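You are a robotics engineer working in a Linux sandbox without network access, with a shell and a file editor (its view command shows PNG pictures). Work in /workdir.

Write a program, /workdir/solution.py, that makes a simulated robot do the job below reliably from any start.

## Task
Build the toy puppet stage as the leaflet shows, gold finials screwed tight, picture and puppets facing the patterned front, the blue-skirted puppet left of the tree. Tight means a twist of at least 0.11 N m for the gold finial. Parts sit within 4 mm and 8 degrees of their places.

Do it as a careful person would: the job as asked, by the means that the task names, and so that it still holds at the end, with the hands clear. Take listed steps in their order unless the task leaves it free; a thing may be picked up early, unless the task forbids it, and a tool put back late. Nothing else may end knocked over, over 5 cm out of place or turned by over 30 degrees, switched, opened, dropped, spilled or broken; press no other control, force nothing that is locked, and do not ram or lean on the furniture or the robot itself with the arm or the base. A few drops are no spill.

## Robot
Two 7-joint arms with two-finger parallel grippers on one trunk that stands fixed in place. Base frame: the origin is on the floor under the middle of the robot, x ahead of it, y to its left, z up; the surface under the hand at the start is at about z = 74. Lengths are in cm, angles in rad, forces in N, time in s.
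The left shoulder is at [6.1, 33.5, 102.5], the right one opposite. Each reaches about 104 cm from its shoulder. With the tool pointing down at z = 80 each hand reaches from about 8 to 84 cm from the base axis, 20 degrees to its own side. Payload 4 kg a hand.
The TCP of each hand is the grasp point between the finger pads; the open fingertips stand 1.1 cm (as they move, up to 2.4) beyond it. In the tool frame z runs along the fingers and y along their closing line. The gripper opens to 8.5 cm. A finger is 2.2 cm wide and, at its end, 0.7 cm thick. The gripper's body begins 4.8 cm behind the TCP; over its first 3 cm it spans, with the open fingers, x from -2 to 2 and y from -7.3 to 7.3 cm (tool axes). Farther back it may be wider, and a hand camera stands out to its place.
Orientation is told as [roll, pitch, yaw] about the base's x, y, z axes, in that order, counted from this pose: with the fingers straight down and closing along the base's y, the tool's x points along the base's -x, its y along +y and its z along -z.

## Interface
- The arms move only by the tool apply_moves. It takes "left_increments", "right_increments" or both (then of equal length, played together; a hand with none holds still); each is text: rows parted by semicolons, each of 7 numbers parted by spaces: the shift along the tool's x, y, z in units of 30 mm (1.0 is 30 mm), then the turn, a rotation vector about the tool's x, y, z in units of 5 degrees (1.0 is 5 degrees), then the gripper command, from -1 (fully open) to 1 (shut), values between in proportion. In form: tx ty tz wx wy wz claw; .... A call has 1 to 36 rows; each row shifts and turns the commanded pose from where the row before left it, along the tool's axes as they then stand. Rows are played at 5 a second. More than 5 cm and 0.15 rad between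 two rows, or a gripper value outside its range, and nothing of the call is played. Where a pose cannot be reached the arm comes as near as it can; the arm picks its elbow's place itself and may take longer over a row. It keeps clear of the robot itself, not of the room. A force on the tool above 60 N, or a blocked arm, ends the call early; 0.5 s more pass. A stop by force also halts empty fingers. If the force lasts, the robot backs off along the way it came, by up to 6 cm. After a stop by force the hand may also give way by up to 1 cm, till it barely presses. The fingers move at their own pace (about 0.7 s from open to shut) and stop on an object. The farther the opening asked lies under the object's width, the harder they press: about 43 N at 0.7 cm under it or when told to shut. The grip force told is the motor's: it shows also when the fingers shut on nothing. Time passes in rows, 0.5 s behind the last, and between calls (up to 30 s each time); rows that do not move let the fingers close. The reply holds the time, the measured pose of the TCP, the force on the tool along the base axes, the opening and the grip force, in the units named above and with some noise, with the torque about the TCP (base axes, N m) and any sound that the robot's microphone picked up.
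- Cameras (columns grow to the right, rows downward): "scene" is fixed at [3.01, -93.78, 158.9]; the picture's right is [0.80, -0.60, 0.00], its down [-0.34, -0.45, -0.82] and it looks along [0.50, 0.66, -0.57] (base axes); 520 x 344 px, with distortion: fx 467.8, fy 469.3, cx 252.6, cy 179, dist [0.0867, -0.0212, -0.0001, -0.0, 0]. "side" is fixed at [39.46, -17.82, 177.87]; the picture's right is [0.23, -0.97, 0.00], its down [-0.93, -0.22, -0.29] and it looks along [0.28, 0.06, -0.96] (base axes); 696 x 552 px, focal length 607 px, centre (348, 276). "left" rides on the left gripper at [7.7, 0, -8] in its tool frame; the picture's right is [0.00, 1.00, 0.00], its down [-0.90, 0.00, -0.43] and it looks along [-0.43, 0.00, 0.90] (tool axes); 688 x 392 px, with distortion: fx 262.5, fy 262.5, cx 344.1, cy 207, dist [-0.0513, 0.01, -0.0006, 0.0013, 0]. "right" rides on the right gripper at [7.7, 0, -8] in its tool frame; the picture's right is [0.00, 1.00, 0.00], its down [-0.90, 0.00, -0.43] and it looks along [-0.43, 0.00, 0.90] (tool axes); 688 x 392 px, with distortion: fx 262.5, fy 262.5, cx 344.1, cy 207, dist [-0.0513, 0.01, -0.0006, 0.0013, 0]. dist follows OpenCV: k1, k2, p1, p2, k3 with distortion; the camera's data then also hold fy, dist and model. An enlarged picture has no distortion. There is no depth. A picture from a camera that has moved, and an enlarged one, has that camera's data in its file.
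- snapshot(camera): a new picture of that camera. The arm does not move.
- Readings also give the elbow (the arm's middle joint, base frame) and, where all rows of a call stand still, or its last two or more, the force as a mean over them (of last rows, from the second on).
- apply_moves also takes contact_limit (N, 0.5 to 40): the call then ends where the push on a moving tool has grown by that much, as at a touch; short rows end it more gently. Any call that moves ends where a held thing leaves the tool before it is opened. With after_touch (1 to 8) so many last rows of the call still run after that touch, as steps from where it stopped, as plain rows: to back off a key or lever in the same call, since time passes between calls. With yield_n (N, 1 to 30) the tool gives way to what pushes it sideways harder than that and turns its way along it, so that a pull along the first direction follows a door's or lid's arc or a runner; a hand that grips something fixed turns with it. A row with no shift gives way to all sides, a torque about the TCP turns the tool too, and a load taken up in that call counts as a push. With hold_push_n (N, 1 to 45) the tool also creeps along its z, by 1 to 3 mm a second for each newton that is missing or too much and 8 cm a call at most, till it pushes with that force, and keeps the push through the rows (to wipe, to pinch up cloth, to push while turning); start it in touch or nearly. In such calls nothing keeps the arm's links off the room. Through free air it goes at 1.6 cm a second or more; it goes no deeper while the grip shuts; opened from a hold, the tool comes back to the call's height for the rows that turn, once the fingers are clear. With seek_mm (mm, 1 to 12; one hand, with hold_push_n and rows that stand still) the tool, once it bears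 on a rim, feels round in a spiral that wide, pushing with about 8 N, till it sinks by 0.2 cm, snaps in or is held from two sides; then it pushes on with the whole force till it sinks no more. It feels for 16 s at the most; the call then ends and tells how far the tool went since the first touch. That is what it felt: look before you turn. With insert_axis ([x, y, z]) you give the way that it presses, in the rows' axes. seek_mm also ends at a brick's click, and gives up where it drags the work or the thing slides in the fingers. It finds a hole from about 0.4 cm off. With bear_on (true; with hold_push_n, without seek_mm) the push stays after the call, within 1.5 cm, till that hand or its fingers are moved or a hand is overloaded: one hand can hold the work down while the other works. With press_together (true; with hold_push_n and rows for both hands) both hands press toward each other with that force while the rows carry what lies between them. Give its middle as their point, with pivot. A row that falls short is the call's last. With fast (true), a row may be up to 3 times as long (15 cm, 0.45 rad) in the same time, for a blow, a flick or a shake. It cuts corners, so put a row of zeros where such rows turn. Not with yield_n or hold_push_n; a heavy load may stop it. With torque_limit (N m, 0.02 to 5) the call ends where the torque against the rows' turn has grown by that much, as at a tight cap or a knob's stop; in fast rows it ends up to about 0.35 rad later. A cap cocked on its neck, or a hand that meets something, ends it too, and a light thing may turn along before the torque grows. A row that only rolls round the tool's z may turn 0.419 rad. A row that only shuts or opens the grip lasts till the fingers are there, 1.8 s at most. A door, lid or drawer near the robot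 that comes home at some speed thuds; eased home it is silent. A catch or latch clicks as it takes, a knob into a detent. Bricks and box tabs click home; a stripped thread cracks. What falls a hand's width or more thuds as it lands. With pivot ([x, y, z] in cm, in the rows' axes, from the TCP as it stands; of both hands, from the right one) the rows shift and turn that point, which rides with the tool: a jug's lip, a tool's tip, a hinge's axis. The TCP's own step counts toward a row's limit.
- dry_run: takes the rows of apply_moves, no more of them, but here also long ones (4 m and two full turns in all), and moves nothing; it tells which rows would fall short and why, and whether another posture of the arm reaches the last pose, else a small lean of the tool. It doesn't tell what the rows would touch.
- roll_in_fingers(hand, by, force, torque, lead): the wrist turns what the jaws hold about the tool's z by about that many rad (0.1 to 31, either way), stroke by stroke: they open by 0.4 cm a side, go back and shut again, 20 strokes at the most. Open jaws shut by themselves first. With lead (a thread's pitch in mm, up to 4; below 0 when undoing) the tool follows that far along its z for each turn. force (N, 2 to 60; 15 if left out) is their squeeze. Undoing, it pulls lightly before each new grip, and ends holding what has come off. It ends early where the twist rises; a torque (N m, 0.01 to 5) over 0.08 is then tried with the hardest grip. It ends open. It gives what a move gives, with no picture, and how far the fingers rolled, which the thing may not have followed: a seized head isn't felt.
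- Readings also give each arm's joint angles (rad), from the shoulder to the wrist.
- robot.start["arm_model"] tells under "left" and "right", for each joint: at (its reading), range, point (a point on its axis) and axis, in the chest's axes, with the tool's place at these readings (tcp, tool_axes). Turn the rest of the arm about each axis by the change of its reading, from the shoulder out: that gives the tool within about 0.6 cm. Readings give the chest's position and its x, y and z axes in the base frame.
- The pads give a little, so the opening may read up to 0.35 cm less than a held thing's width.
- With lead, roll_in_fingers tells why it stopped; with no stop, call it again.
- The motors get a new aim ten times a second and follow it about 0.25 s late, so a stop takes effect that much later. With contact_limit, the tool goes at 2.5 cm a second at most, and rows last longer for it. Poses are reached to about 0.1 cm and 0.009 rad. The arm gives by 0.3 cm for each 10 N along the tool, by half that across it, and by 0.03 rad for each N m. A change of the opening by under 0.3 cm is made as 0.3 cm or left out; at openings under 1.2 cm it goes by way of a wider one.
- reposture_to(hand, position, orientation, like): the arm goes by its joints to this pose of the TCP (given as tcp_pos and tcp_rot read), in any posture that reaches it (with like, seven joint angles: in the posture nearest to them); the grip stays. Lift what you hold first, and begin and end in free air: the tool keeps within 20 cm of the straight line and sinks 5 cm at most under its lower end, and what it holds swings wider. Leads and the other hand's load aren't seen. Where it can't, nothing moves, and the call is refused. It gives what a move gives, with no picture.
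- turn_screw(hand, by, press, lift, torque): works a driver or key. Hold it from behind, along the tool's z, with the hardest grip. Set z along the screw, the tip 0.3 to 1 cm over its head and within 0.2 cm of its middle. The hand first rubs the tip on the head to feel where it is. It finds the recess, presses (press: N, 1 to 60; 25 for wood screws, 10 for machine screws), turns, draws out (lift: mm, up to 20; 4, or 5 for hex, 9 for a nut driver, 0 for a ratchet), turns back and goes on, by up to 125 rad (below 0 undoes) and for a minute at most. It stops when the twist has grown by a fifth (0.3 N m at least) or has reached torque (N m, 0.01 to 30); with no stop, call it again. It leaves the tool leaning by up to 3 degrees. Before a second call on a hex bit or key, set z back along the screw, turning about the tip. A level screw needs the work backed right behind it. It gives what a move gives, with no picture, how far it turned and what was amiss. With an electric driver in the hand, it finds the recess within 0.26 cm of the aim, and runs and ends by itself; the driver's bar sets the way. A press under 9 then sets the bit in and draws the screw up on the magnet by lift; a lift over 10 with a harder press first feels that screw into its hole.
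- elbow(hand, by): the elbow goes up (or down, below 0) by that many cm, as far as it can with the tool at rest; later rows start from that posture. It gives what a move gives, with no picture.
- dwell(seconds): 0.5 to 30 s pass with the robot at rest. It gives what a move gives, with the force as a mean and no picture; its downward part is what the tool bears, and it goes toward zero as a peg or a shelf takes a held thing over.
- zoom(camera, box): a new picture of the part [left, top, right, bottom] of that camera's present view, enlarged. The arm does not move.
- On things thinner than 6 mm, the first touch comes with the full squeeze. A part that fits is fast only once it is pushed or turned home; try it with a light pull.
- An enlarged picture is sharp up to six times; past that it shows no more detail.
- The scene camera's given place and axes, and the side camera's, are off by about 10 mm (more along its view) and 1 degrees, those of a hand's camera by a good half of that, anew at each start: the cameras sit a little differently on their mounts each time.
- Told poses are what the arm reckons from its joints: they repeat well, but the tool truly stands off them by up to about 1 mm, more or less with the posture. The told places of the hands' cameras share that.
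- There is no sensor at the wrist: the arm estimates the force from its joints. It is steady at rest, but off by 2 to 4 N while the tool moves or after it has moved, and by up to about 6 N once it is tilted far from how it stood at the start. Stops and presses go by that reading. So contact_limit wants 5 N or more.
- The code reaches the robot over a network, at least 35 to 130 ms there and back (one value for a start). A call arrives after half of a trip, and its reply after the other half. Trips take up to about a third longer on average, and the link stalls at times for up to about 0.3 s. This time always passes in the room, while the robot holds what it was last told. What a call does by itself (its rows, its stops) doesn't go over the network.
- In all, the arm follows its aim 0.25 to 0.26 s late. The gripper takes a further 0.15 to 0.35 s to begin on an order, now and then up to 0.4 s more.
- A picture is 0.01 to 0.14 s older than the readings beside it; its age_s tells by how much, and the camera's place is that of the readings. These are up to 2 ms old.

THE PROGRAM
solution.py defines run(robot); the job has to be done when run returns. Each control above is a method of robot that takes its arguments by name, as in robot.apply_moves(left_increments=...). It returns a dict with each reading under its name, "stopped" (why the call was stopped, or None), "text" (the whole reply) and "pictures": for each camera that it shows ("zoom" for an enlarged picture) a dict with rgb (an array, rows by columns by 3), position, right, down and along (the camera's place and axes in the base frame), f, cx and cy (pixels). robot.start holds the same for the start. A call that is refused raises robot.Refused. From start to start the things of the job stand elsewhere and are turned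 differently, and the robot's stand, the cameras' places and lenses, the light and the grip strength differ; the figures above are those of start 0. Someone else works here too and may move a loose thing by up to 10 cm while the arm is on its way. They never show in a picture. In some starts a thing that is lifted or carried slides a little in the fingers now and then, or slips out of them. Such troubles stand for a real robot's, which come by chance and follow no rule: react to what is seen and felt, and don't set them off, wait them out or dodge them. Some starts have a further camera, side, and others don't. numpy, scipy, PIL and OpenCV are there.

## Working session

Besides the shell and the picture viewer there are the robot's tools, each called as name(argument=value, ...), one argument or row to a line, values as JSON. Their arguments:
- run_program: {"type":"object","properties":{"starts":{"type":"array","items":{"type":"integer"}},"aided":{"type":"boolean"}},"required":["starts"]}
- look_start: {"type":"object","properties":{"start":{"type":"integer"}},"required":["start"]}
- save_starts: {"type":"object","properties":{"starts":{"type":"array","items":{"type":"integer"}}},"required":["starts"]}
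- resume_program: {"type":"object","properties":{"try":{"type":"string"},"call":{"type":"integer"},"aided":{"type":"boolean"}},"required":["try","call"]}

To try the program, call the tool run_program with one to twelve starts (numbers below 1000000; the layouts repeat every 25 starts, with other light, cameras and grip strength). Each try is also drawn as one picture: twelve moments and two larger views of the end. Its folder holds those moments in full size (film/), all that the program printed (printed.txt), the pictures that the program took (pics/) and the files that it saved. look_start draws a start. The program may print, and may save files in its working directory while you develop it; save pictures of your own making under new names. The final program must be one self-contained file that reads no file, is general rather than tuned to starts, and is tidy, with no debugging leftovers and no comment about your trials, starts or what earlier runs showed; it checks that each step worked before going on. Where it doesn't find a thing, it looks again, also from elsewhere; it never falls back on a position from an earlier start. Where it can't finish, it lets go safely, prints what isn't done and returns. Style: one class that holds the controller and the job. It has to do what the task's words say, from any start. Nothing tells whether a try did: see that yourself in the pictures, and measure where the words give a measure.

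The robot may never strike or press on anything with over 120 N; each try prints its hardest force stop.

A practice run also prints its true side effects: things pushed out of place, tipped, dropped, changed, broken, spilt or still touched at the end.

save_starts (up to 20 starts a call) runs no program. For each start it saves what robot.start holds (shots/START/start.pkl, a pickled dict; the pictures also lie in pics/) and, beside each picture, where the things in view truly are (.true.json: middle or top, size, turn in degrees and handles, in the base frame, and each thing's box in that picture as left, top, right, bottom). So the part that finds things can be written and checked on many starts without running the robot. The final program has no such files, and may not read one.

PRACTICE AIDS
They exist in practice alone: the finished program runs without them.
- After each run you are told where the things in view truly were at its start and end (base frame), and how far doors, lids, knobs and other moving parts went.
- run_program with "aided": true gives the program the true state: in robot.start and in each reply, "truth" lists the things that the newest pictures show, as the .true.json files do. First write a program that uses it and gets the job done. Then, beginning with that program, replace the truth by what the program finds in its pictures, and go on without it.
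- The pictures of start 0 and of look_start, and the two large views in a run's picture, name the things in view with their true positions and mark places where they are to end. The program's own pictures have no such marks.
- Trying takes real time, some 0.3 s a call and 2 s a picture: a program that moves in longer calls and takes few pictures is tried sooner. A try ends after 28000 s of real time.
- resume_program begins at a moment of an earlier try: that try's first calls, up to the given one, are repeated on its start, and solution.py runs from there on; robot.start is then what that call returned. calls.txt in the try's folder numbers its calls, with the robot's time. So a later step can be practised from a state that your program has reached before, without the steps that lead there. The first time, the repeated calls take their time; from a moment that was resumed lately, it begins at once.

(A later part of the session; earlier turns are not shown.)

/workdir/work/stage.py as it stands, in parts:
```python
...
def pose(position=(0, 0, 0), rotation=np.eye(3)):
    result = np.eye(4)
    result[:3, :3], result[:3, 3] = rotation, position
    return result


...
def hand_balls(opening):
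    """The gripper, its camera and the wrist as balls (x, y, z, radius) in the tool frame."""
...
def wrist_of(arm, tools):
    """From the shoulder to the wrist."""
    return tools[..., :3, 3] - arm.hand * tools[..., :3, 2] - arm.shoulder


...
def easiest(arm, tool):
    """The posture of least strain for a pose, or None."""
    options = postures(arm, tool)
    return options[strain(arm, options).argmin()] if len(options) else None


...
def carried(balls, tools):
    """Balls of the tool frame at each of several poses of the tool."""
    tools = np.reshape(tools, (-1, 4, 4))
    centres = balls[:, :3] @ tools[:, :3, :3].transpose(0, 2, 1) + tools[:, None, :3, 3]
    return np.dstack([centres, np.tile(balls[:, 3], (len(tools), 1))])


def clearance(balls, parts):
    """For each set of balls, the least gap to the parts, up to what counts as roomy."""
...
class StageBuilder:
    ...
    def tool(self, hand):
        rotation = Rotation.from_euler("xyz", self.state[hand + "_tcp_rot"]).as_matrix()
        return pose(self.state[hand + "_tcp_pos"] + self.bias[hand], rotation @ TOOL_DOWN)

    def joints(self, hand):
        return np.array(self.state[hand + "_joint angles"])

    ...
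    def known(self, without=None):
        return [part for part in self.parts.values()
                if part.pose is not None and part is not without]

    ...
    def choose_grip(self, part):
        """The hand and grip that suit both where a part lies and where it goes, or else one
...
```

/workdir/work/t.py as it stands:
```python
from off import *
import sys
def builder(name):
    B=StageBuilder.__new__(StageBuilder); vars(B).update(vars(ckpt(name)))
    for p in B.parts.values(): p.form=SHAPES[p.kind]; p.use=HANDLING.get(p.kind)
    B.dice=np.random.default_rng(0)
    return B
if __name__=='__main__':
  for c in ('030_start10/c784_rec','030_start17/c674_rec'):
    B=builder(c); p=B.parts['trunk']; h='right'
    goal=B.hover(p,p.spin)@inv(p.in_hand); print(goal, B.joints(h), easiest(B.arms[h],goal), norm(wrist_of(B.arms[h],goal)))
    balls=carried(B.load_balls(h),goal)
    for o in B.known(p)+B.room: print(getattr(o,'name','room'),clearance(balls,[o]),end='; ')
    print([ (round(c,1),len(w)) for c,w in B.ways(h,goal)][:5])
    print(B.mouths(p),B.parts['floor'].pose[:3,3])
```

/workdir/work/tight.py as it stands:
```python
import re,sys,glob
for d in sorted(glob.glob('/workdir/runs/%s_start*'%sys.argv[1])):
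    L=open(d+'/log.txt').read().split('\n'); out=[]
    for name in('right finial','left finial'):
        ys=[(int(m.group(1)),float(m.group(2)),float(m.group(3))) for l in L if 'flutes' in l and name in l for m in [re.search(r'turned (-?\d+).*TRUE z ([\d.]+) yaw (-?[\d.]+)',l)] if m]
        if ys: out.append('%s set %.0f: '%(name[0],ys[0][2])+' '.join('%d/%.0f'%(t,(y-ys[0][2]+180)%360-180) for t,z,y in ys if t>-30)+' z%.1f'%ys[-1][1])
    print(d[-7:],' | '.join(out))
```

run_program(
  starts=[412,413,414,415,416,417,418,419,420,421,422,423],
  aided=true,
)

```text
start 412: the program ran to its end; ended at 299 s after 266 calls; force stops 0; side effects: none; picture: runs/040_start412/film.png
truly, at the start (base frame, cm): stage floor middle [67.5, -11.0, 75.2], turned -99.0 degrees; grooved stage post middle [84.7, 24.5, 84.2], turned -86.0 degrees; black trestle middle [74.7, 23.8, 77.4], turned -86.0 degrees; grooved stage post middle [85.4, 14.5, 84.2], turned 94.0 degrees; black trestle middle [75.5, 13.8, 77.4], turned -86.0 degrees; painted backdrop middle [76.4, -47.5, 81.8], turned -93.0 degrees; carved gable middle [58.1, 2.7, 76.7], turned -122.0 degrees; green banana trunk middle [48.2, -36.2, 75.4], turned -117.0 degrees; blue-skirted little puppet middle [65.4, -54.9, 79.7], turned -93.0 degrees; leaf-shaped tree middle [66.2, -37.9, 80.0], turned -93.0 degrees; red-faced little puppet middle [65.7, -46.4, 79.7], turned -93.0 degrees; gold finial middle [62.2, 33.2, 75.5], turned -62.0 degrees; gold finial middle [59.9, 17.1, 75.5], turned -119.0 degrees; post holder middle [79.6, 19.1, 75.1], turned -86.0 degrees
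truly, at the end (base frame, cm): stage floor middle [67.5, -11.0, 75.2], turned -99.0 degrees; grooved stage post middle [73.7, 0.6, 84.4], turned -99.0 degrees; black trestle middle [74.7, 23.8, 77.4], turned -86.0 degrees; grooved stage post middle [69.7, -24.0, 84.4], turned 81.0 degrees; black trestle middle [75.5, 13.8, 77.4], turned -86.0 degrees; painted backdrop middle [76.9, -47.5, 81.8], turned -94.0 degrees; carved gable middle [58.1, 2.7, 76.7], turned -122.0 degrees; green banana trunk middle [48.2, -36.2, 75.4], turned -117.0 degrees; blue-skirted little puppet middle [65.7, -54.7, 79.7], turned -94.0 degrees; leaf-shaped tree middle [66.9, -37.7, 80.0], turned -94.0 degrees; red-faced little puppet middle [66.3, -46.2, 79.7], turned -94.0 degrees; gold finial middle [62.2, 33.2, 75.5], turned -62.0 degrees; gold finial middle [59.9, 17.1, 75.5], turned -119.0 degrees; figure holder middle [71.0, -47.0, 75.1], turned -94.0 degrees
135 the fingers met something on the way to the backdrop
168 the fingers met something on the way to the backdrop
200 the fingers met something on the way to the backdrop
231 the fingers met something on the way to the backdrop
262 the fingers met something on the way to the backdrop
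266 Not done: backdrop, gable, right finial, left finial, right trestle, left trestle, trunk, tree, blue puppet, red puppet

start 413: the program ran to its end; ended at 1354 s after 959 calls; force stops 0; side effects: none; picture: runs/040_start413/film.png
truly, at the start (base frame, cm): stage floor middle [67.5, -11.0, 75.2], turned -99.0 degrees; grooved stage post middle [80.9, 26.6, 84.2], turned -81.0 degrees; black trestle middle [71.1, 25.0, 77.4], turned -81.0 degrees; grooved stage post middle [82.5, 16.7, 84.2], turned 99.0 degrees; black trestle middle [72.6, 15.1, 77.4], turned -81.0 degrees; painted backdrop middle [69.0, -42.9, 81.8], turned -90.0 degrees; carved gable middle [54.9, 4.2, 76.7], turned -84.0 degrees; green banana trunk middle [46.4, -31.8, 75.4], turned -100.0 degrees; blue-skirted little puppet middle [58.4, -50.9, 79.7], turned -90.0 degrees; leaf-shaped tree middle [58.3, -33.9, 80.0], turned -90.0 degrees; red-faced little puppet middle [58.3, -42.4, 79.7], turned -90.0 degrees; gold finial middle [61.9, 30.3, 75.5], turned -70.0 degrees; gold finial middle [53.9, 24.4, 75.5], turned -95.0 degrees; figure holder middle [63.1, -42.9, 75.1], turned -90.0 degrees; post holder middle [76.3, 20.8, 75.1], turned -81.0 degrees
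truly, at the end (base frame, cm): stage floor middle [67.6, -11.0, 75.2], turned -99.0 degrees; grooved stage post middle [73.7, 0.7, 84.4], turned -103.0 degrees; black trestle middle [65.3, -1.3, 77.6], turned -99.0 degrees; grooved stage post middle [69.7, -24.0, 84.4], turned 78.0 degrees; black trestle middle [62.4, -19.5, 77.6], turned -99.0 degrees; painted backdrop middle [71.7, -11.6, 83.8], turned -99.0 degrees; carved gable middle [71.7, -11.6, 94.1], turned -99.0 degrees; green banana trunk middle [63.9, -10.3, 79.7], turned -99.0 degrees; blue-skirted little puppet middle [64.8, -4.8, 84.6], turned -99.0 degrees; leaf-shaped tree middle [63.9, -10.3, 84.9], turned -99.0 degrees; red-faced little puppet middle [63.0, -15.8, 84.6], turned -100.0 degrees; gold finial middle [73.8, 0.8, 94.4], turned -121.0 degrees; gold finial middle [69.7, -24.1, 94.4], turned 87.0 degrees; figure holder middle [63.1, -42.9, 75.1], turned -90.0 degrees; post holder middle [76.3, 20.7, 75.1], turned -81.0 degrees
302 the right finial slipped out of the fingers
959 The stage is built.

start 414: the program ran to its end; ended at 1266 s after 880 calls; force stops 0; side effects: none; picture: runs/040_start414/film.png
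truly, at the start (base frame, cm): stage floor middle [67.5, -11.0, 75.2], turned -99.0 degrees; grooved stage post middle [86.0, 20.3, 84.2], turned -110.0 degrees; black trestle middle [76.6, 23.7, 77.4], turned -110.0 degrees; grooved stage post middle [82.6, 10.9, 84.2], turned 70.0 degrees; black trestle middle [73.2, 14.3, 77.4], turned -110.0 degrees; painted backdrop middle [70.0, -47.1, 81.8], turned -121.0 degrees; carved gable middle [54.8, -4.2, 76.7], turned -89.0 degrees; green banana trunk middle [48.4, -32.1, 75.4], turned -96.0 degrees; blue-skirted little puppet middle [56.8, -48.5, 79.7], turned -121.0 degrees; leaf-shaped tree middle [65.4, -33.9, 80.0], turned -121.0 degrees; red-faced little puppet middle [61.0, -41.2, 79.7], turned -121.0 degrees; gold finial middle [64.8, 24.2, 75.5], turned -106.0 degrees; gold finial middle [53.0, 15.1, 75.5], turned -81.0 degrees; figure holder middle [64.9, -44.1, 75.1], turned -121.0 degrees
truly, at the end (base frame, cm): stage floor middle [67.6, -11.2, 75.2], turned -100.0 degrees; grooved stage post middle [73.8, 0.4, 84.5], turned -103.0 degrees; black trestle middle [65.4, -1.4, 77.6], turned -100.0 degrees; grooved stage post middle [69.6, -24.1, 84.5], turned 77.0 degrees; black trestle middle [62.3, -19.6, 77.6], turned -100.0 degrees; painted backdrop middle [71.7, -11.9, 83.8], turned -99.0 degrees; carved gable middle [71.7, -11.8, 94.1], turned -99.0 degrees; green banana trunk middle [63.9, -10.4, 79.7], turned -100.0 degrees; blue-skirted little puppet middle [65.0, -4.9, 84.6], turned -99.0 degrees; leaf-shaped tree middle [64.0, -10.4, 84.9], turned -100.0 degrees; red-faced little puppet middle [63.0, -15.9, 84.6], turned -101.0 degrees; gold finial middle [73.8, 0.5, 94.4], turned -146.0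 degrees; gold finial middle [69.6, -24.2, 94.4], turned 126.0 degrees; figure holder middle [64.9, -44.1, 75.1], turned -121.0 degrees
880 The stage is built.

start 415: the program ran to its end; ended at 1269 s after 891 calls; force stops 0; side effects: none; picture: runs/040_start415/film.png
truly, at the start (base frame, cm): stage floor middle [67.5, -11.0, 75.2], turned -99.0 degrees; grooved stage post middle [79.9, 22.0, 84.2], turned -73.0 degrees; black trestle middle [70.3, 19.2, 77.4], turned -73.0 degrees; grooved stage post middle [82.8, 12.4, 84.2], turned 107.0 degrees; black trestle middle [73.2, 9.6, 77.4], turned -73.0 degrees; painted backdrop middle [68.1, -47.3, 81.8], turned -104.0 degrees; carved gable middle [53.9, -4.3, 76.7], turned -76.0 degrees; green banana trunk middle [47.3, -30.2, 75.4], turned -92.0 degrees; blue-skirted little puppet middle [55.9, -52.6, 79.7], turned -104.0 degrees; leaf-shaped tree middle [59.8, -36.0, 80.0], turned -104.0 degrees; red-faced little puppet middle [57.8, -44.3, 79.7], turned -104.0 degrees; gold finial middle [56.6, 29.3, 75.5], turned -125.0 degrees; gold finial middle [58.4, 11.8, 75.5], turned -75.0 degrees; post holder middle [76.1, 15.7, 75.1], turned -73.0 degrees; figure holder middle [62.3, -45.9, 75.1], turned -104.0 degrees
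truly, at the end (base frame, cm): stage floor middle [67.6, -11.2, 75.2], turned -100.0 degrees; grooved stage post middle [73.8, 0.4, 84.5], turned -102.0 degrees; black trestle middle [65.3, -1.4, 77.6], turned -100.0 degrees; grooved stage post middle [69.6, -24.2, 84.5], turned 77.0 degrees; black trestle middle [62.2, -19.6, 77.6], turned -100.0 degrees; painted backdrop middle [71.7, -11.9, 83.8], turned -99.0 degrees; carved gable middle [71.7, -11.8, 94.1], turned -99.0 degrees; green banana trunk middle [63.8, -10.4, 79.7], turned -100.0 degrees; blue-skirted little puppet middle [64.8, -4.9, 84.6], turned -100.0 degrees; leaf-shaped tree middle [63.8, -10.4, 84.9], turned -100.0 degrees; red-faced little puppet middle [62.9, -16.0, 84.6], turned -100.0 degrees; gold finial middle [73.8, 0.5, 94.4], turned 151.0 degrees; gold finial middle [69.6, -24.2, 94.4], turned 51.0 degrees; figure holder middle [62.3, -45.9, 75.1], turned -103.0 degrees
891 The stage is built.

start 416: the program ran to its end; ended at 1228 s after 889 calls; force stops 0; side effects: none; picture: runs/040_start416/film.png
truly, at the start (base frame, cm): stage floor middle [67.8, -10.8, 75.2], turned -99.0 degrees; grooved stage post middle [79.7, 26.4, 84.2], turned -71.0 degrees; black trestle middle [70.3, 23.1, 77.4], turned -71.0 degrees; grooved stage post middle [83.0, 17.0, 84.2], turned 109.0 degrees; black trestle middle [73.6, 13.6, 77.4], turned -71.0 degrees; painted backdrop middle [66.6, -47.1, 81.8], turned -104.0 degrees; carved gable middle [59.1, -1.0, 76.7], turned -102.0 degrees; green banana trunk middle [47.0, -28.8, 75.4], turned -99.0 degrees; blue-skirted little puppet middle [54.4, -52.4, 79.7], turned -104.0 degrees; leaf-shaped tree middle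 [58.4, -35.9, 80.0], turned -104.0 degrees; red-faced little puppet middle [56.3, -44.1, 79.7], turned -104.0 degrees; gold finial middle [59.7, 32.9, 75.5], turned -75.0 degrees; gold finial middle [54.9, 16.7, 75.5], turned -123.0 degrees; post holder middle [76.2, 19.9, 75.1], turned -71.0 degrees; figure holder middle [60.9, -45.7, 75.1], turned -104.0 degrees; stage leaflet middle [87.0, -15.2, 87.3], turned -105.0 degrees
truly, at the end (base frame, cm): stage floor middle [67.8, -10.9, 75.2], turned -99.0 degrees; grooved stage post middle [73.9, 0.8, 84.5], turned -103.0 degrees; black trestle middle [65.5, -1.2, 77.6], turned -98.0 degrees; grooved stage post middle [70.1, -23.8, 84.5], turned 77.0 degrees; black trestle middle [62.7, -19.4, 77.6], turned -99.0 degrees; painted backdrop middle [72.0, -11.5, 83.8], turned -99.0 degrees; carved gable middle [72.0, -11.5, 94.1], turned -98.0 degrees; green banana trunk middle [64.1, -10.2, 79.7], turned -98.0 degrees; blue-skirted little puppet middle [65.0, -4.7, 84.6], turned -99.0 degrees; leaf-shaped tree middle [64.1, -10.2, 84.9], turned -99.0 degrees; red-faced little puppet middle [63.3, -15.7, 84.6], turned -99.0 degrees; gold finial middle [73.9, 0.9, 94.4], turned 99.0 degrees; gold finial middle [70.1, -23.9, 94.4], turned 22.0 degrees; figure holder middle [60.9, -45.7, 75.1], turned -104.0 degrees
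889 The stage is built.

start 417: the program ran to its end; ended at 1294 s after 925 calls; force stops 0; side effects: none; picture: runs/040_start417/film.png
truly, at the start (base frame, cm): stage floor middle [67.5, -11.0, 75.2], turned -99.0 degrees; grooved stage post middle [78.2, 22.6, 84.2], turned -66.0 degrees; black trestle middle [69.0, 18.5, 77.4], turned -66.0 degrees; grooved stage post middle [82.3, 13.5, 84.2], turned 114.0 degrees; black trestle middle [73.1, 9.4, 77.4], turned -66.0 degrees; painted backdrop middle [72.4, -48.1, 81.8], turned -90.0 degrees; carved gable middle [55.2, -4.1, 76.7], turned -114.0 degrees; green banana trunk middle [47.6, -32.6, 75.4], turned -106.0 degrees; blue-skirted little puppet middle [61.8, -56.2, 79.7], turned -90.0 degrees; leaf-shaped tree middle [61.6, -39.1, 80.0], turned -90.0 degrees; red-faced little puppet middle [61.7, -47.7, 79.7], turned -90.0 degrees; gold finial middle [65.1, 29.9, 75.5], turned -72.0 degrees; gold finial middle [54.7, 24.7, 75.5], turned -126.0 degrees; post holder middle [75.2, 15.8, 75.1], turned -66.0 degrees; figure holder middle [66.4, -48.1, 75.1], turned -90.0 degrees
truly, at the end (base frame, cm): stage floor middle [67.6, -10.9, 75.2], turned -99.0 degrees; grooved stage post middle [73.7, 0.8, 84.4], turned -103.0 degrees; black trestle middle [65.3, -1.2, 77.6], turned -99.0 degrees; grooved stage post middle [69.7, -23.9, 84.4], turned 77.0 degrees; black trestle middle [62.4, -19.4, 77.6], turned -99.0 degrees; painted backdrop middle [71.7, -11.6, 83.8], turned -99.0 degrees; carved gable middle [71.7, -11.6, 94.1], turned -99.0 degrees; green banana trunk middle [63.9, -10.2, 79.7], turned -99.0 degrees; blue-skirted little puppet middle [64.8, -4.7,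 84.6], turned -99.0 degrees; leaf-shaped tree middle [63.9, -10.2, 84.9], turned -99.0 degrees; red-faced little puppet middle [63.0, -15.7, 84.6], turned -100.0 degrees; gold finial middle [73.7, 0.9, 94.4], turned -84.0 degrees; gold finial middle [69.7, -24.0, 94.4], turned -104.0 degrees; figure holder middle [66.4, -48.1, 75.1], turned -90.0 degrees
truly, parts that move: desk fan vanes turns from 0 (shut) to 180 (open) degrees: 0 at the start, 0 to 0 on the way, 0 at the end
95 the fingers met something on the way to the left post
925 The stage is built.

start 418: the program ran to its end; ended at 1268 s after 913 calls; force stops 0; side effects: none; picture: runs/040_start418/film.png
truly, at the start (base frame, cm): stage floor middle [67.5, -11.0, 75.2], turned -99.0 degrees; grooved stage post middle [75.4, 18.1, 84.2], turned -126.0 degrees; black trestle middle [67.3, 23.9, 77.4], turned -126.0 degrees; grooved stage post middle [69.6, 10.0, 84.2], turned 54.0 degrees; black trestle middle [61.5, 15.8, 77.4], turned -126.0 degrees; painted backdrop middle [70.9, -45.5, 81.8], turned -100.0 degrees; carved gable middle [56.3, -5.0, 76.7], turned -106.0 degrees; green banana trunk middle [47.1, -31.0, 75.4], turned -105.0 degrees; blue-skirted little puppet middle [59.1, -51.7, 79.7], turned -100.0 degrees; leaf-shaped tree middle [61.9, -34.9, 80.0], turned -100.0 degrees; red-faced little puppet middle [60.4, -43.3, 79.7], turned -100.0 degrees; gold finial middle [65.5, 33.0, 75.5], turned -107.0 degrees; gold finial middle [53.8, 11.9, 75.5], turned -132.0 degrees; post holder middle [68.1, 17.2, 75.1], turned -126.0 degrees; figure holder middle [65.0, -44.5, 75.1], turned -100.0 degrees
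truly, at the end (base frame, cm): stage floor middle [67.6, -11.0, 75.2], turned -99.0 degrees; grooved stage post middle [73.7, 0.6, 84.5], turned -103.0 degrees; black trestle middle [65.4, -1.3, 77.6], turned -99.0 degrees; grooved stage post middle [69.7, -24.0, 84.4], turned 77.0 degrees; black trestle middle [62.3, -19.5, 77.6], turned -99.0 degrees; painted backdrop middle [71.7, -11.7, 83.8], turned -99.0 degrees; carved gable middle [71.6, -11.7, 94.1], turned -99.0 degrees; green banana trunk middle [63.9, -10.4, 79.7], turned -99.0 degrees; blue-skirted little puppet middle [64.9, -4.8, 84.6], turned -100.0 degrees; leaf-shaped tree middle [63.9, -10.3, 84.9], turned -100.0 degrees; red-faced little puppet middle [63.0, -15.9, 84.6], turned -101.0 degrees; gold finial middle [73.8, 0.6, 94.4], turned -168.0 degrees; gold finial middle [69.6, -24.1, 94.4], turned 110.0 degrees; figure holder middle [65.0, -44.5, 75.1], turned -100.0 degrees; post holder middle [68.1, 17.3, 75.1], turned -126.0 degrees
913 The stage is built.

start 419: the program ran to its end; ended at 1371 s after 949 calls; force stops 0; side effects: none; picture: runs/040_start419/film.png
truly, at the start (base frame, cm): stage floor middle [67.5, -11.0, 75.2], turned -99.0 degrees; grooved stage post middle [85.3, 18.7, 84.2], turned -128.0 degrees; black trestle middle [77.5, 24.9, 77.4], turned -128.0 degrees; grooved stage post middle [79.1, 10.8, 84.2], turned 52.0 degrees; black trestle middle [71.3, 17.0, 77.4], turned -128.0 degrees; painted backdrop middle [68.2, -43.7, 81.8], turned -95.0 degrees; carved gable middle [57.1, 0.3, 76.7], turned -111.0 degrees; green banana trunk middle [47.3, -30.9, 75.4], turned -106.0 degrees; blue-skirted little puppet middle [56.9,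 -50.7, 79.7], turned -95.0 degrees; leaf-shaped tree middle [58.3, -33.8, 80.0], turned -95.0 degrees; red-faced little puppet middle [57.5, -42.2, 79.7], turned -95.0 degrees; gold finial middle [64.3, 29.0, 75.5], turned -73.0 degrees; gold finial middle [56.4, 23.2, 75.5], turned -91.0 degrees; figure holder middle [62.2, -43.1, 75.1], turned -95.0 degrees
truly, at the end (base frame, cm): stage floor middle [67.6, -11.0, 75.2], turned -99.0 degrees; grooved stage post middle [73.7, 0.6, 84.5], turned -103.0 degrees; black trestle middle [65.3, -1.3, 77.6], turned -99.0 degrees; grooved stage post middle [69.7, -24.0, 84.5], turned 77.0 degrees; black trestle middle [62.3, -19.5, 77.6], turned -100.0 degrees; painted backdrop middle [71.7, -11.8, 83.8], turned -99.0 degrees; carved gable middle [71.7, -11.7, 94.1], turned -99.0 degrees; green banana trunk middle [63.8, -10.3, 79.7], turned -100.0 degrees; blue-skirted little puppet middle [64.8, -4.8, 84.6], turned -100.0 degrees; leaf-shaped tree middle [63.8, -10.3, 84.9], turned -100.0 degrees; red-faced little puppet middle [62.9, -15.8, 84.6], turned -100.0 degrees; gold finial middle [73.7, 0.6, 94.4], turned -71.0 degrees; gold finial middle [69.6, -24.1, 94.4], turned 121.0 degrees; figure holder middle [62.2, -43.1, 75.1], turned -95.0 degrees
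truly, parts that move: desk fan vanes turns from 0 (shut) to 180 (open) degrees: 0 at the start, 0 to 0 on the way, 0 at the end
308 the right finial is not where it was
949 The stage is built.

start 420: the program ran to its end; ended at 1287 s after 889 calls; force stops 0; side effects: none; picture: runs/040_start420/film.png
truly, at the start (base frame, cm): stage floor middle [67.5, -11.0, 75.2], turned -99.0 degrees; grooved stage post middle [80.4, 21.3, 84.2], turned -82.0 degrees; black trestle middle [70.5, 20.0, 77.4], turned -82.0 degrees; grooved stage post middle [81.8, 11.4, 84.2], turned 98.0 degrees; black trestle middle [71.9, 10.0, 77.4], turned -82.0 degrees; painted backdrop middle [68.6, -43.3, 81.8], turned -81.0 degrees; carved gable middle [56.7, -4.3, 76.7], turned -88.0 degrees; green banana trunk middle [47.4, -32.0, 75.4], turned -102.0 degrees; blue-skirted little puppet middle [59.5, -52.9, 79.7], turned -81.0 degrees; leaf-shaped tree middle [56.6, -36.2, 80.0], turned -81.0 degrees; red-faced little puppet middle [58.0, -44.6, 79.7], turned -81.0 degrees; gold finial middle [66.0, 30.3, 75.5], turned -78.0 degrees; gold finial middle [61.2, 26.1, 75.5], turned -124.0 degrees
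truly, at the end (base frame, cm): stage floor middle [67.6, -11.2, 75.2], turned -100.0 degrees; grooved stage post middle [73.9, 0.4, 84.4], turned -104.0 degrees; black trestle middle [65.4, -1.4, 77.6], turned -100.0 degrees; grooved stage post middle [69.6, -24.2, 84.5], turned 76.0 degrees; black trestle middle [62.2, -19.6, 77.6], turned -100.0 degrees; painted backdrop middle [71.8, -11.9, 83.8], turned -100.0 degrees; carved gable middle [71.8, -11.9, 94.1], turned -100.0 degrees; green banana trunk middle [63.8, -10.4, 79.7], turned -100.0 degrees; blue-skirted little puppet middle [64.9, -4.9, 84.6], turned -100.0 degrees; leaf-shaped tree middle [63.9, -10.4, 84.9], turned -100.0 degrees; red-faced little puppet middle [62.9, -15.9, 84.6], turned -101.0 degrees; gold finial middle [73.9, 0.4, 94.4], turned -86.0 degrees; gold finial middle [69.6, -24.3, 94.4], turned 101.0 degrees; figure holder middle [62.8, -44.3, 75.1], turned -81.0 degrees
889 The stage is built.

start 421: the program ran to its end; ended at 1210 s after 870 calls; force stops 0; side effects: none; picture: runs/040_start421/film.png
truly, at the start (base frame, cm): stage floor middle [67.5, -11.0, 75.2], turned -99.0 degrees; grooved stage post middle [82.4, 17.4, 84.2], turned -124.0 degrees; black trestle middle [74.0, 22.9, 77.4], turned -124.0 degrees; grooved stage post middle [76.9, 9.0, 84.2], turned 56.0 degrees; black trestle middle [68.5, 14.5, 77.4], turned -124.0 degrees; painted backdrop middle [68.6, -47.8, 81.8], turned -121.0 degrees; carved gable middle [53.3, -2.8, 76.7], turned -106.0 degrees; green banana trunk middle [47.2, -33.2, 75.4], turned -102.0 degrees; blue-skirted little puppet middle [55.4, -49.3, 79.7], turned -121.0 degrees; leaf-shaped tree middle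 [64.0, -34.6, 80.0], turned -121.0 degrees; red-faced little puppet middle [59.7, -42.0, 79.7], turned -121.0 degrees; gold finial middle [61.6, 24.7, 75.5], turned -87.0 degrees; gold finial middle [57.8, 17.8, 75.5], turned -81.0 degrees; figure holder middle [63.5, -44.8, 75.1], turned -121.0 degrees; post holder middle [75.0, 16.2, 75.1], turned -124.0 degrees
truly, at the end (base frame, cm): stage floor middle [67.6, -11.0, 75.2], turned -99.0 degrees; grooved stage post middle [73.7, 0.7, 84.4], turned -103.0 degrees; black trestle middle [65.3, -1.3, 77.6], turned -99.0 degrees; grooved stage post middle [69.7, -24.0, 84.4], turned 77.0 degrees; black trestle middle [62.4, -19.5, 77.6], turned -99.0 degrees; painted backdrop middle [71.7, -11.7, 83.8], turned -99.0 degrees; carved gable middle [71.7, -11.7, 94.1], turned -99.0 degrees; green banana trunk middle [63.9, -10.3, 79.7], turned -99.0 degrees; blue-skirted little puppet middle [64.8, -4.7, 84.6], turned -100.0 degrees; leaf-shaped tree middle [63.9, -10.2, 84.9], turned -99.0 degrees; red-faced little puppet middle [63.0, -15.8, 84.6], turned -100.0 degrees; gold finial middle [73.7, 0.8, 94.4], turned -87.0 degrees; gold finial middle [69.7, -24.1, 94.4], turned -108.0 degrees; figure holder middle [63.5, -44.8, 75.1], turned -120.0 degrees
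truly, parts that move: desk fan vanes turns from 0 (shut) to 180 (open) degrees: 0 at the start, 0 to 0 on the way, 0 at the end
870 The stage is built.

start 422: the program ran to its end; ended at 1226 s after 871 calls; force stops 0; side effects: none; picture: runs/040_start422/film.png
truly, at the start (base frame, cm): stage floor middle [67.5, -11.0, 75.2], turned -99.0 degrees; grooved stage post middle [82.8, 28.1, 84.2], turned -81.0 degrees; black trestle middle [72.9, 26.5, 77.4], turned -81.0 degrees; grooved stage post middle [84.4, 18.2, 84.2], turned 99.0 degrees; black trestle middle [74.5, 16.6, 77.4], turned -81.0 degrees; painted backdrop middle [69.5, -44.8, 81.8], turned -100.0 degrees; carved gable middle [54.7, -1.9, 76.7], turned -115.0 degrees; green banana trunk middle [48.2, -29.8, 75.4], turned -101.0 degrees; blue-skirted little puppet middle [57.7, -50.8, 79.7], turned -100.0 degrees; leaf-shaped tree middle [60.6, -34.1, 80.0], turned -100.0 degrees; red-faced little puppet middle [59.1, -42.4, 79.7], turned -100.0 degrees; gold finial middle [56.8, 31.5, 75.5], turned -100.0 degrees; gold finial middle [61.5, 27.2, 75.5], turned -90.0 degrees; figure holder middle [63.7, -43.8, 75.1], turned -100.0 degrees; post holder middle [78.2, 22.3, 75.1], turned -81.0 degrees
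truly, at the end (base frame, cm): stage floor middle [67.5, -10.9, 75.2], turned -99.0 degrees; grooved stage post middle [73.7, 0.8, 84.4], turned -103.0 degrees; black trestle middle [65.3, -1.1, 77.6], turned -99.0 degrees; grooved stage post middle [69.7, -23.9, 84.4], turned 77.0 degrees; black trestle middle [62.3, -19.4, 77.6], turned -99.0 degrees; painted backdrop middle [71.7, -11.6, 83.8], turned -99.0 degrees; carved gable middle [71.7, -11.6, 94.1], turned -99.0 degrees; green banana trunk middle [63.8, -10.2, 79.7], turned -99.0 degrees; blue-skirted little puppet middle [64.8, -4.6, 84.6], turned -101.0 degrees; leaf-shaped tree middle [63.9, -10.1, 84.9], turned -99.0 degrees; red-faced little puppet middle [62.9, -15.7, 84.6], turned -100.0 degrees; gold finial middle [73.7, 0.9, 94.4], turned -90.0 degrees; gold finial middle [69.6, -24.0, 94.4], turned -69.0 degrees; figure holder middle [63.8, -43.8, 75.1], turned -99.0 degrees; post holder middle [78.2, 22.3, 75.1], turned -81.0 degrees
871 The stage is built.

start 423: the program ran to its end; ended at 1341 s after 923 calls; force stops 0; side effects: none; picture: runs/040_start423/film.png
truly, at the start (base frame, cm): stage floor middle [67.5, -11.0, 75.2], turned -99.0 degrees; grooved stage post middle [88.3, 23.7, 84.2], turned -110.0 degrees; black trestle middle [78.9, 27.1, 77.4], turned -110.0 degrees; grooved stage post middle [84.9, 14.3, 84.2], turned 70.0 degrees; black trestle middle [75.5, 17.7, 77.4], turned -110.0 degrees; painted backdrop middle [68.3, -46.3, 81.8], turned -97.0 degrees; carved gable middle [58.9, 0.5, 76.7], turned -95.0 degrees; green banana trunk middle [48.3, -31.7, 75.4], turned -112.0 degrees; blue-skirted little puppet middle [56.8, -52.9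, 79.7], turned -97.0 degrees; leaf-shaped tree middle [58.8, -36.0, 80.0], turned -97.0 degrees; red-faced little puppet middle [57.7, -44.5, 79.7], turned -97.0 degrees; gold finial middle [60.1, 32.0, 75.5], turned -135.0 degrees; gold finial middle [55.2, 22.3, 75.5], turned -66.0 degrees; post holder middle [81.4, 20.9, 75.1], turned -110.0 degrees
truly, at the end (base frame, cm): stage floor middle [67.6, -11.1, 75.2], turned -100.0 degrees; grooved stage post middle [73.8, 0.4, 84.5], turned -103.0 degrees; black trestle middle [65.3, -1.4, 77.6], turned -100.0 degrees; grooved stage post middle [69.6, -24.1, 84.4], turned 77.0 degrees; black trestle middle [62.3, -19.6, 77.6], turned -100.0 degrees; painted backdrop middle [71.7, -11.9, 83.8], turned -99.0 degrees; carved gable middle [71.7, -11.8, 94.1], turned -99.0 degrees; green banana trunk middle [63.8, -10.4, 79.7], turned -99.0 degrees; blue-skirted little puppet middle [64.9, -4.9, 84.6], turned -99.0 degrees; leaf-shaped tree middle [63.9, -10.4, 84.9], turned -99.0 degrees; red-faced little puppet middle [62.9, -15.9, 84.6], turned -101.0 degrees; gold finial middle [73.8, 0.5, 94.4], turned -153.0 degrees; gold finial middle [69.6, -24.2, 94.4], turned -38.0 degrees; figure holder middle [62.4, -45.6, 75.1], turned -97.0 degrees
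truly, parts that move: desk fan speed dial turns from 0 (shut) to 120 (open) degrees: 0 at the start, 0 to 0 on the way, 0 at the end; desk fan vanes turns from 0 (shut) to 180 (open) degrees: 0 at the start, 0 to 0 on the way, 0 at the end
923 The stage is built.
```

```bash
cd /workdir/work; awk '$1>=120 && $1<=170' ../runs/040_start412/log.txt | grep -v "trial/\|fit/measure floor" | cut -c1-200; awk '$1>=83 && $1<=96' ../runs/040_start417/log.txt | grep -v "trial/\|fit/measure floor" | cut -c1-200; python tight.py 040
```

```text
121  155.9     fit/measure left post: fit 0.77 seen 78 moved [-0.01 -0.01 -0.  ] [-0. -0. -0.] err [-0.14 -0.07  0.05] yaw -0 tilt 0/0
121  155.9    measure left left post tips-mouths [[-0.02, -0.0, -1.63]] part [ 4.18 12.5   0.07] [   0.2   -0.2 -179.8] force [-0.2, 0.1, 4.6]
121  155.9   release left
122  158.0    set_jaws left 3.40 -> 3.35 [0.3, 0.2, 0.4]
124  160.8    TRUTH grooved stage post [73.7, 0.6, 84.4] -99.0 0
126  160.8    fit/check left post: fit 0.80 seen 124 moved [-0.03 -0.06  0.02] [0.2 0.  0.2] err [-0.17 -0.13  0.07] yaw -0 tilt 0/0
126  160.8    fit/check floor: fit 0.88 seen 85 moved [ 0. -0. -0.] [ 0.  0. -0.] err [-0.15 -0.13 -0.05] yaw -1 tilt 0/0
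126  160.8   check left left post sunk [1.61]off (array([0.05, 0.03, 0.09]), array([0. , 0.1, 0.5]))
126  160.8  install backdrop
126  160.8   pick backdrop
126  160.8    choose_grip backdrop right cost 13.2 at [ 0.   3.3 11.3] z [ 0.    0.34 -0.94] x [ 0.  -0.9 -0.3]
128  164.6    TRUTH yellow paint tin [93.1, -56.3, 76.5] -59.0 0
129  164.6    fit/spot figure holder: fit 0.70 seen 51 moved [ 0.01  0.47 -0.03] [-0.1  0.1  0.7] err [-0.1   0.49 -0.03] yaw -0 tilt 0/0
129  164.6    fit/spot backdrop: fit 0.82 seen 105 moved [ 0.01  0.55 -0.04] [-0.1  0.1  0.7] err [-0.07  0.45 -0.05] yaw -0 tilt 0/0
132  166.8    fit/spot figure holder: fit 0.71 seen 47 moved [-0.03 -0.02 -0.03] [-0.1  0.1 -0.2] err [-0.13  0.47 -0.06] yaw -1 tilt 0/0
132  166.8    fit/spot backdrop: fit 0.76 seen 78 moved [-0.03 -0.03 -0.03] [-0.1  0.1  0.1] err [-0.09  0.42 -0.08] yaw -0 tilt 0/0
134  169.7      > apply_moves stopped in row 5 (right hand): touch [] ('right', [-0.6, -0.9, 1.7])
135  170.9      > apply_moves stopped in row 3 (right hand): touch [] ('right', [-1.0, -0.9, 1.9])
135  170.9  TROUBLE the fingers met something on the way to the backdrop reach_for<grasp<pick<install<persist
135  170.9  recover 
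135  170.9   retreat left
136  172.1    set_jaws left 4.05 -> 4.08 [-0.4, -0.7, 1.0]
137  177.0   retreat right
138  178.2    set_jaws right 3.58 -> 3.56 [-0.3, 0.6, 3.0]
145  192.2   fit/confirm gable: fit 0.82 seen 157 moved [-0.   -0.01  0.  ] [0. 0. 0.] err [-0.13 -0.11  0.  ] yaw 0 tilt 0/0
147  192.2   fit/confirm right finial: fit 0.76 seen 17 moved [ 0. -0.  0.] [0.  0.  0.1] err [ 0.   -0.06 -0.05] yaw 71 tilt 0/0
149  192.2   fit/confirm left finial: fit 0.76 seen 17 moved [-0.01  0.   -0.  ] [0.  0.  0.3] err [ 0.04 -0.02 -0.05] yaw -9 tilt 0/0
151  192.2   fit/confirm trunk: fit 0.87 seen 89 moved [-0.   -0.02  0.  ] [ 0. -0.  0.] err [-0.22 -0.01  0.01] yaw 0 tilt 0/0
153  192.2   fit/confirm leaflet: fit 0.68 seen 308 moved [-0.01 -0.01 -0.01] [-0.  0. -0.] (no truth)
155  192.2   fit/confirm floor: fit 0.87 seen 248 moved [0.03 0.01 0.01] [-0. -0.  0.] err [-0.12 -0.12 -0.04] yaw -1 tilt 0/0
157  192.2   fit/confirm post holder: fit 0.44 seen 99 moved [ 0.46  0.11 -0.  ] [0.  0.  0.7] (no truth)
159  192.2   fit/confirm figure holder: fit 0.49 seen 81 moved [-0.48  0.12  0.07] [-0.  -0.   0.2] (no truth)
159  192.2   find 
159  192.2   find 
159  192.2  install backdrop
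159  192.2   pick backdrop
159  192.2    choose_grip backdrop right cost 12.3 at [ 0.   1.3 11.3] z [ 0.    0.34 -0.94] x [-0.   0.9  0.3]
162  202.9    fit/spot figure holder: fit 0.82 seen 87 moved [ 0.38 -0.38 -0.01] [-0.1  0.  -0.6] err [-0.22  0.22 -0.01] yaw -1 tilt 0/0
162  202.9    fit/spot backdrop: fit 0.36 seen 114 moved [ 0.32 -0.4  -0.01] [-0.1 -0.2  0.8] err [-0.55  0.14 -0.01] yaw 0 tilt 0/3
165  205.3    fit/spot figure holder: fit 0.69 seen 70 moved [0.11 0.05 0.04] [-0.1  0.1 -0.2] err [-0.11  0.26  0.03] yaw -1 tilt 0/0
165  205.3    fit/spot backdrop: fit 0.79 seen 109 moved [ 0.52 -0.    0.05] [ 0.1  1.4 -1. ] err [-0.03  0.14  0.03] yaw -1 tilt 1/3
167  208.7      > apply_moves stopped in row 7 (right hand): touch [] ('right', [2.3, -0.5, 0.8])
168  209.9      > apply_moves stopped in row 3 (right hand): touch [] ('right', [1.9, 0.7, 1.7])
168  209.9  TROUBLE the fingers met something on the way to the backdrop reach_for<grasp<pick<install<persist
168  209.9  recover 
168  209.9   retreat left
168  209.9   retreat right
169  211.1    set_jaws right 3.66 -> 3.64 [-0.8, 1.1, 0.4]
 83  117.3     fit/measure right post: fit 0.73 seen 65 moved [ 0.   -0.01 -0.02] [-0. -0.  0.] err [ 0.1   0.05 -0.08] yaw -0 tilt 0/0
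 83  117.3    measure left right post tips-mouths [[-0.01, -0.03, -1.65]] part [  4.18 -12.53   0.05] [-0.2 -0.1 -0.3] force [-1.5, -1.6, 3.0]
 83  117.3   release left
 84  119.1    set_jaws left 3.40 -> 3.40 [0.3, -0.6, 3.0]
 86  121.9    TRUTH grooved stage post [69.6, -24.0, 84.4] 81.0 0
 87  121.9    fit/check right post: fit 0.77 seen 93 moved [ 0.02 -0.03 -0.01] [ 0.1  0.1 -0.5] err [0.12 0.03 0.02] yaw -1 tilt 0/0
 87  121.9    fit/check floor: fit 0.89 seen 62 moved [ 0.   -0.01 -0.  ] [0. 0. 0.] err [ 0.05  0.07 -0.04] yaw -0 tilt 0/0
 87  121.9   check left right post sunk [1.65]off (array([-0.01, -0.04,  0.05]), array([-0.2,  0.1, -0.8]))
 87  121.9  install left post
 87  121.9   pick left post
 87  121.9    choose_grip left post left cost 0.0 at [ 0.5  0.  10. ] z [-0.71  0.   -0.71] x [-0.7  0.   0.7]
 90  128.3    fit/spot post holder: fit 0.85 seen 80 moved [-0.3  -0.14  0.02] [-0.   0.1 -0. ] err [0.03 0.08 0.  ] yaw -0 tilt 0/0
 90  128.3    fit/spot left post: fit 0.70 seen 47 moved [0.   0.02 0.03] [-0.3  0.5  0.1] err [-0.13  0.04  0.06] yaw -0 tilt 1/0
 93  130.2    fit/spot post holder: fit 0.87 seen 59 moved [-0.06 -0.02  0.  ] [-0.   0.   0.1] err [-0.03  0.07  0.  ] yaw -0 tilt 0/0
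 93  130.2    fit/spot left post: fit 0.75 seen 34 moved [ 0.01  0.02 -0.  ] [ 0.  -0.   0.2] err [-0.12  0.05  0.06] yaw 0 tilt 1/0
 95  132.6      > apply_moves stopped in row 3 (left hand): touch [] ('left', [-2.2, -1.3, 0.4])
 95  132.6  TROUBLE the fingers met something on the way to the left post reach_for<grasp<pick<install<persist
 95  132.6  recover 
 95  132.6   retreat left
 96  133.8    set_jaws left 5.05 -> 5.08 [-2.2, -0.9, 0.8]
tart412 
tart413 r set 142: 0/10 23/-14 49/-38 71/-42 z94.4 | l set -74: -2/1 22/-14 37/-32 56/-33 z94.4
tart414 r set 164: 0/8 21/-14 46/-28 z94.4 | l set -116: -8/9 15/-14 38/-16 z94.5
tart415 r set 88: -8/8 16/-16 39/-24 z94.4 | l set 180: -7/8 16/-15 39/-18 z94.4
tart416 r set 66: -2/13 19/-11 45/-32 65/-40 z94.4 | l set 128: -3/2 20/-11 34/-27 49/-27 z94.5
tart417 r set -68: -1/8 23/-14 45/-30 61/-31 z94.5 | l set -41: -5/5 19/-19 42/-27 z94.4
tart418 r set 148: -1/0 25/-19 40/-27 z94.4 | l set -142: -6/10 16/-10 36/-11 z94.5
tart419 r set 156: -8/16 15/-7 38/-26 56/-35 z94.4 | l set -51: -10/5 14/-13 31/-19 z94.4
tart420 r set 140: -2/7 20/-16 45/-28 z94.4 | l set -36: -3/4 18/-15 39/-27 z94.5
tart421 r set -76: -7/14 15/-8 38/-25 55/-28 z94.4 | l set -53: -4/4 19/-14 37/-29 52/-30 z94.4
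tart422 r set -21: 0/0 25/-23 47/-28 z94.4 | l set -43: -3/2 21/-21 45/-34 58/-35 z94.4
tart423 r set 6: -5/5 19/-14 37/-31 55/-32 z94.4 | l set -129: -5/11 14/-4 29/-16 z94.5
```

```bash
cd /workdir/runs/040_start412; sed -n 127,140p calls.txt | cut -c1-420; awk '$1>=170 && $1<=266' log.txt | grep -E "choose_grip|spot backdrop|stopped|set_jaws" | cut -c1-170; ls o1[23]*; ls pics | sed -n 60,80p
```

```text
127 164.6 s apply_moves
128 164.7 s zoom
129 164.8 s zoom
130 166.8 s apply_moves
131 166.9 s zoom
132 167.0 s zoom
133 168.2 s apply_moves
134 169.7 s apply_moves
135 170.9 s apply_moves
136 172.1 s apply_moves
137 177.0 s apply_moves
138 178.2 s apply_moves
139 183.2 s apply_moves
140 188.7 s apply_moves
191  221.9    choose_grip backdrop right cost 12.9 at [ 0.   3.3 11.3] z [ 0.    0.34 -0.94] x [ 0.  -0.9 -0.3]
194  232.4    fit/spot backdrop: fit 0.29 seen 105 moved [ 0.4   0.24 -0.05] [-0.   0.1 -1.5] err [-0.5   0.41 -0.05] yaw -3 tilt 0/4
197  234.7    fit/spot backdrop: fit 0.39 seen 112 moved [ 0.06 -0.04 -0.03] [-0.1  0.3  0.4] err [-0.45  0.37 -0.08] yaw -2 tilt 0/4
199  237.8      > apply_moves stopped in row 5 (right hand): touch [] ('right', [-0.3, -2.4, 1.1])
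200  239.0      > apply_moves stopped in row 3 (right hand): touch [] ('right', [-1.1, -0.9, 1.2])
201  240.2    set_jaws right 3.62 -> 3.60 [-1.0, -1.2, 1.2]
222  249.8    choose_grip backdrop right cost 13.1 at [ 0.   3.3 11.3] z [ 0.    0.34 -0.94] x [ 0.  -0.9 -0.3]
225  256.6    fit/spot backdrop: fit 0.29 seen 105 moved [ 0.27  0.14 -0.05] [-0.   0.1 -2.4] err [-0.44  0.42 -0.05] yaw -2 tilt 0/4
228  258.8    fit/spot backdrop: fit 0.38 seen 110 moved [ 0.07 -0.05 -0.03] [-0.1  0.2  0.5] err [-0.38  0.37 -0.08] yaw -2 tilt 0/4
230  261.9      > apply_moves stopped in row 6 (right hand): touch [] ('right', [0.7, -1.1, 1.3])
231  263.1      > apply_moves stopped in row 3 (right hand): touch [] ('right', [1.3, 0.6, 0.4])
232  264.3    set_jaws right 3.54 -> 3.52 [0.7, 0.4, -0.2]
253  273.8    choose_grip backdrop right cost 13.1 at [ 0.   3.3 11.3] z [ 0.    0.34 -0.94] x [ 0.  -0.9 -0.3]
256  280.6    fit/spot backdrop: fit 0.28 seen 106 moved [ 0.42 -0.13 -0.05] [-0.   0.1 -2.4] err [-0.46  0.41 -0.06] yaw -3 tilt 0/4
259  282.8    fit/spot backdrop: fit 0.29 seen 81 moved [ 0.05  0.   -0.03] [-0.1  0.3  0.3] err [-0.42  0.41 -0.08] yaw -2 tilt 0/4
261  286.0      > apply_moves stopped in row 6 (right hand): touch [] ('right', [0.3, 1.0, 0.9])
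262  287.2      > apply_moves stopped in row 3 (right hand): touch [] ('right', [-0.3, 1.5, 0.4])
264  291.4    set_jaws right 3.62 -> 3.60 [-0.5, 2.3, 1.6]
o121_measure_left_post.jpg
o126_check_left_post.jpg
o129_spot_figure_holder.jpg
o132_spot_figure_holder.jpg
048_zoom.png
049_zoom.json
049_zoom.png
051_zoom.json
051_zoom.png
053_zoom.json
053_zoom.png
054_zoom.json
054_zoom.png
057_zoom.json
057_zoom.png
058_zoom.json
058_zoom.png
067_zoom.json
067_zoom.png
068_zoom.json
068_zoom.png
069_zoom.json
069_zoom.png
070_zoom.json
070_zoom.png
```

```bash
cd /workdir/work; cat > t13.py <<'EOF'
from t import *
for c in ('040_start412/c126_inst','040_start412/c135_rec','040_start412/c159_inst','040_start412/c168_rec','040_start412/c200_rec','040_start412/c231_rec'):
    B=builder(c); p=B.parts['backdrop']; h='right'; arm=B.arms[h]
    if 'inst' in c:
        plan=B.choose_grip(p); goal=p.pose@plan.stance@plan.grip.pose
        print(c,plan.hand,plan.cost,'span',norm(wrist_of(arm,goal)),arm.reach,'goal in part',(inv(p.pose)@goal)[:3].round(2).tolist(),'depth',plan.grip.depth, 'easiest',easiest(arm,goal))
    else:
        T=B.tool(h); print(c,'span',norm(wrist_of(arm,T)).round(2),'tool in part',(inv(p.pose)@T)[:3].round(2).tolist(),B.joints(h),B.state['right_opening'],B.state['text'][:300].replace('\n','|'))
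        for o in B.known(): 
            g=clearance(carried(hand_balls(B.state['right_opening']),T),[o])[0]
            if g<3: print('   ',o.name,g.round(2))
EOF
python t13.py
```

```text
040_start412/c126_inst right 13.192909942207669 span 72.24671858938503 73.01823819988513 goal in part [[0.02, -1.0, 0.05, -0.57], [-0.94, -0.0, 0.34, 3.26], [-0.34, -0.05, -0.94, 11.31]] depth 6.1999999999746755 easiest [-0.311  1.239  0.     0.377 -0.351  1.564 -1.314]
040_start412/c135_rec span 72.83 tool in part [[0.02, -1.0, 0.05, -1.68], [-0.94, -0.0, 0.34, 1.41], [-0.34, -0.05, -0.94, 17.3]] [-0.307  1.208  0.223  0.253 -0.557  1.735 -1.304] 2.88 time: 170.9|left_tcp_pos: [66.68, 1.81, 92.73]|left_tcp_rot: [0.002, 0.78, 2.979]|left_ft_force: [-0.2, -0.6, 1.2]|left_torque: [0.12, 0.2, 0.03]|left_opening: 3.35|left_grasp_force: 0.1|left_joint angles: [0.988, 0.693, 0.593, 1.703, -0.271, 0.115, -0.229]|left_elbow: [21.51, 10.68, 134.6]|right_tc
    backdrop 0.04
040_start412/c159_inst right 12.30014727077625 span 72.18973568474209 73.01823819988513 goal in part [[-0.02, 1.0, 0.05, -0.57], [0.94, 0.0, 0.34, 1.26], [0.34, 0.05, -0.94, 11.31]] depth 6.1999999999746755 easiest [-0.332  1.235  0.     0.385 -0.349  1.571  1.861]
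040_start412/c168_rec span 72.93 tool in part [[-0.02, 1.0, 0.06, -2.64], [0.94, -0.0, 0.34, 0.01], [0.34, 0.06, -0.94, 16.38]] [-0.367  1.239 -0.122  0.218 -0.23   1.737  1.805] 2.96 time: 209.9|left_tcp_pos: [47.46, 15.08, 114.43]|left_tcp_rot: [-0.004, -0.272, 0.007]|left_ft_force: [0.1, 0.2, 0.9]|left_torque: [-0.01, 0.18, 0.03]|left_opening: 8.53|left_grasp_force: 0.0|left_joint angles: [0.239, 0.164, -0.311, 1.408, 0.192, 1.344, 2.574]|left_elbow: [12.59, 31.98, 144.0]|righ
    backdrop 0.02
040_start412/c200_rec span 72.65 tool in part [[0.02, -1.0, 0.05, -1.64], [-0.94, 0.0, 0.34, 1.52], [-0.34, -0.05, -0.94, 16.59]] [-0.295  1.204  0.272  0.286 -0.6    1.707 -1.323] 2.92 time: 239.0|left_tcp_pos: [47.55, 15.15, 114.34]|left_tcp_rot: [-0.002, -0.272, 0.007]|left_ft_force: [0.6, 0.0, 1.6]|left_torque: [-0.02, 0.18, -0.01]|left_opening: 8.53|left_grasp_force: 0.1|left_joint angles: [0.237, 0.164, -0.311, 1.41, 0.192, 1.34, 2.576]|left_elbow: [12.69, 32.01, 144.01]|righ
    backdrop -0.33
040_start412/c231_rec span 72.71 tool in part [[0.02, -1.0, 0.05, -1.66], [-0.94, -0.0, 0.34, 1.55], [-0.34, -0.05, -0.94, 16.62]] [-0.293  1.208  0.283  0.278 -0.611  1.709 -1.332] 2.84 time: 263.1|left_tcp_pos: [47.53, 15.14, 114.35]|left_tcp_rot: [-0.003, -0.272, -0.002]|left_ft_force: [-0.5, 0.6, 0.6]|left_torque: [-0.08, 0.02, -0.02]|left_opening: 8.53|left_grasp_force: 0.0|left_joint angles: [0.236, 0.164, -0.311, 1.412, 0.19, 1.34, 2.587]|left_elbow: [12.6, 32.0, 143.99]|righ
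    backdrop -0.39
```

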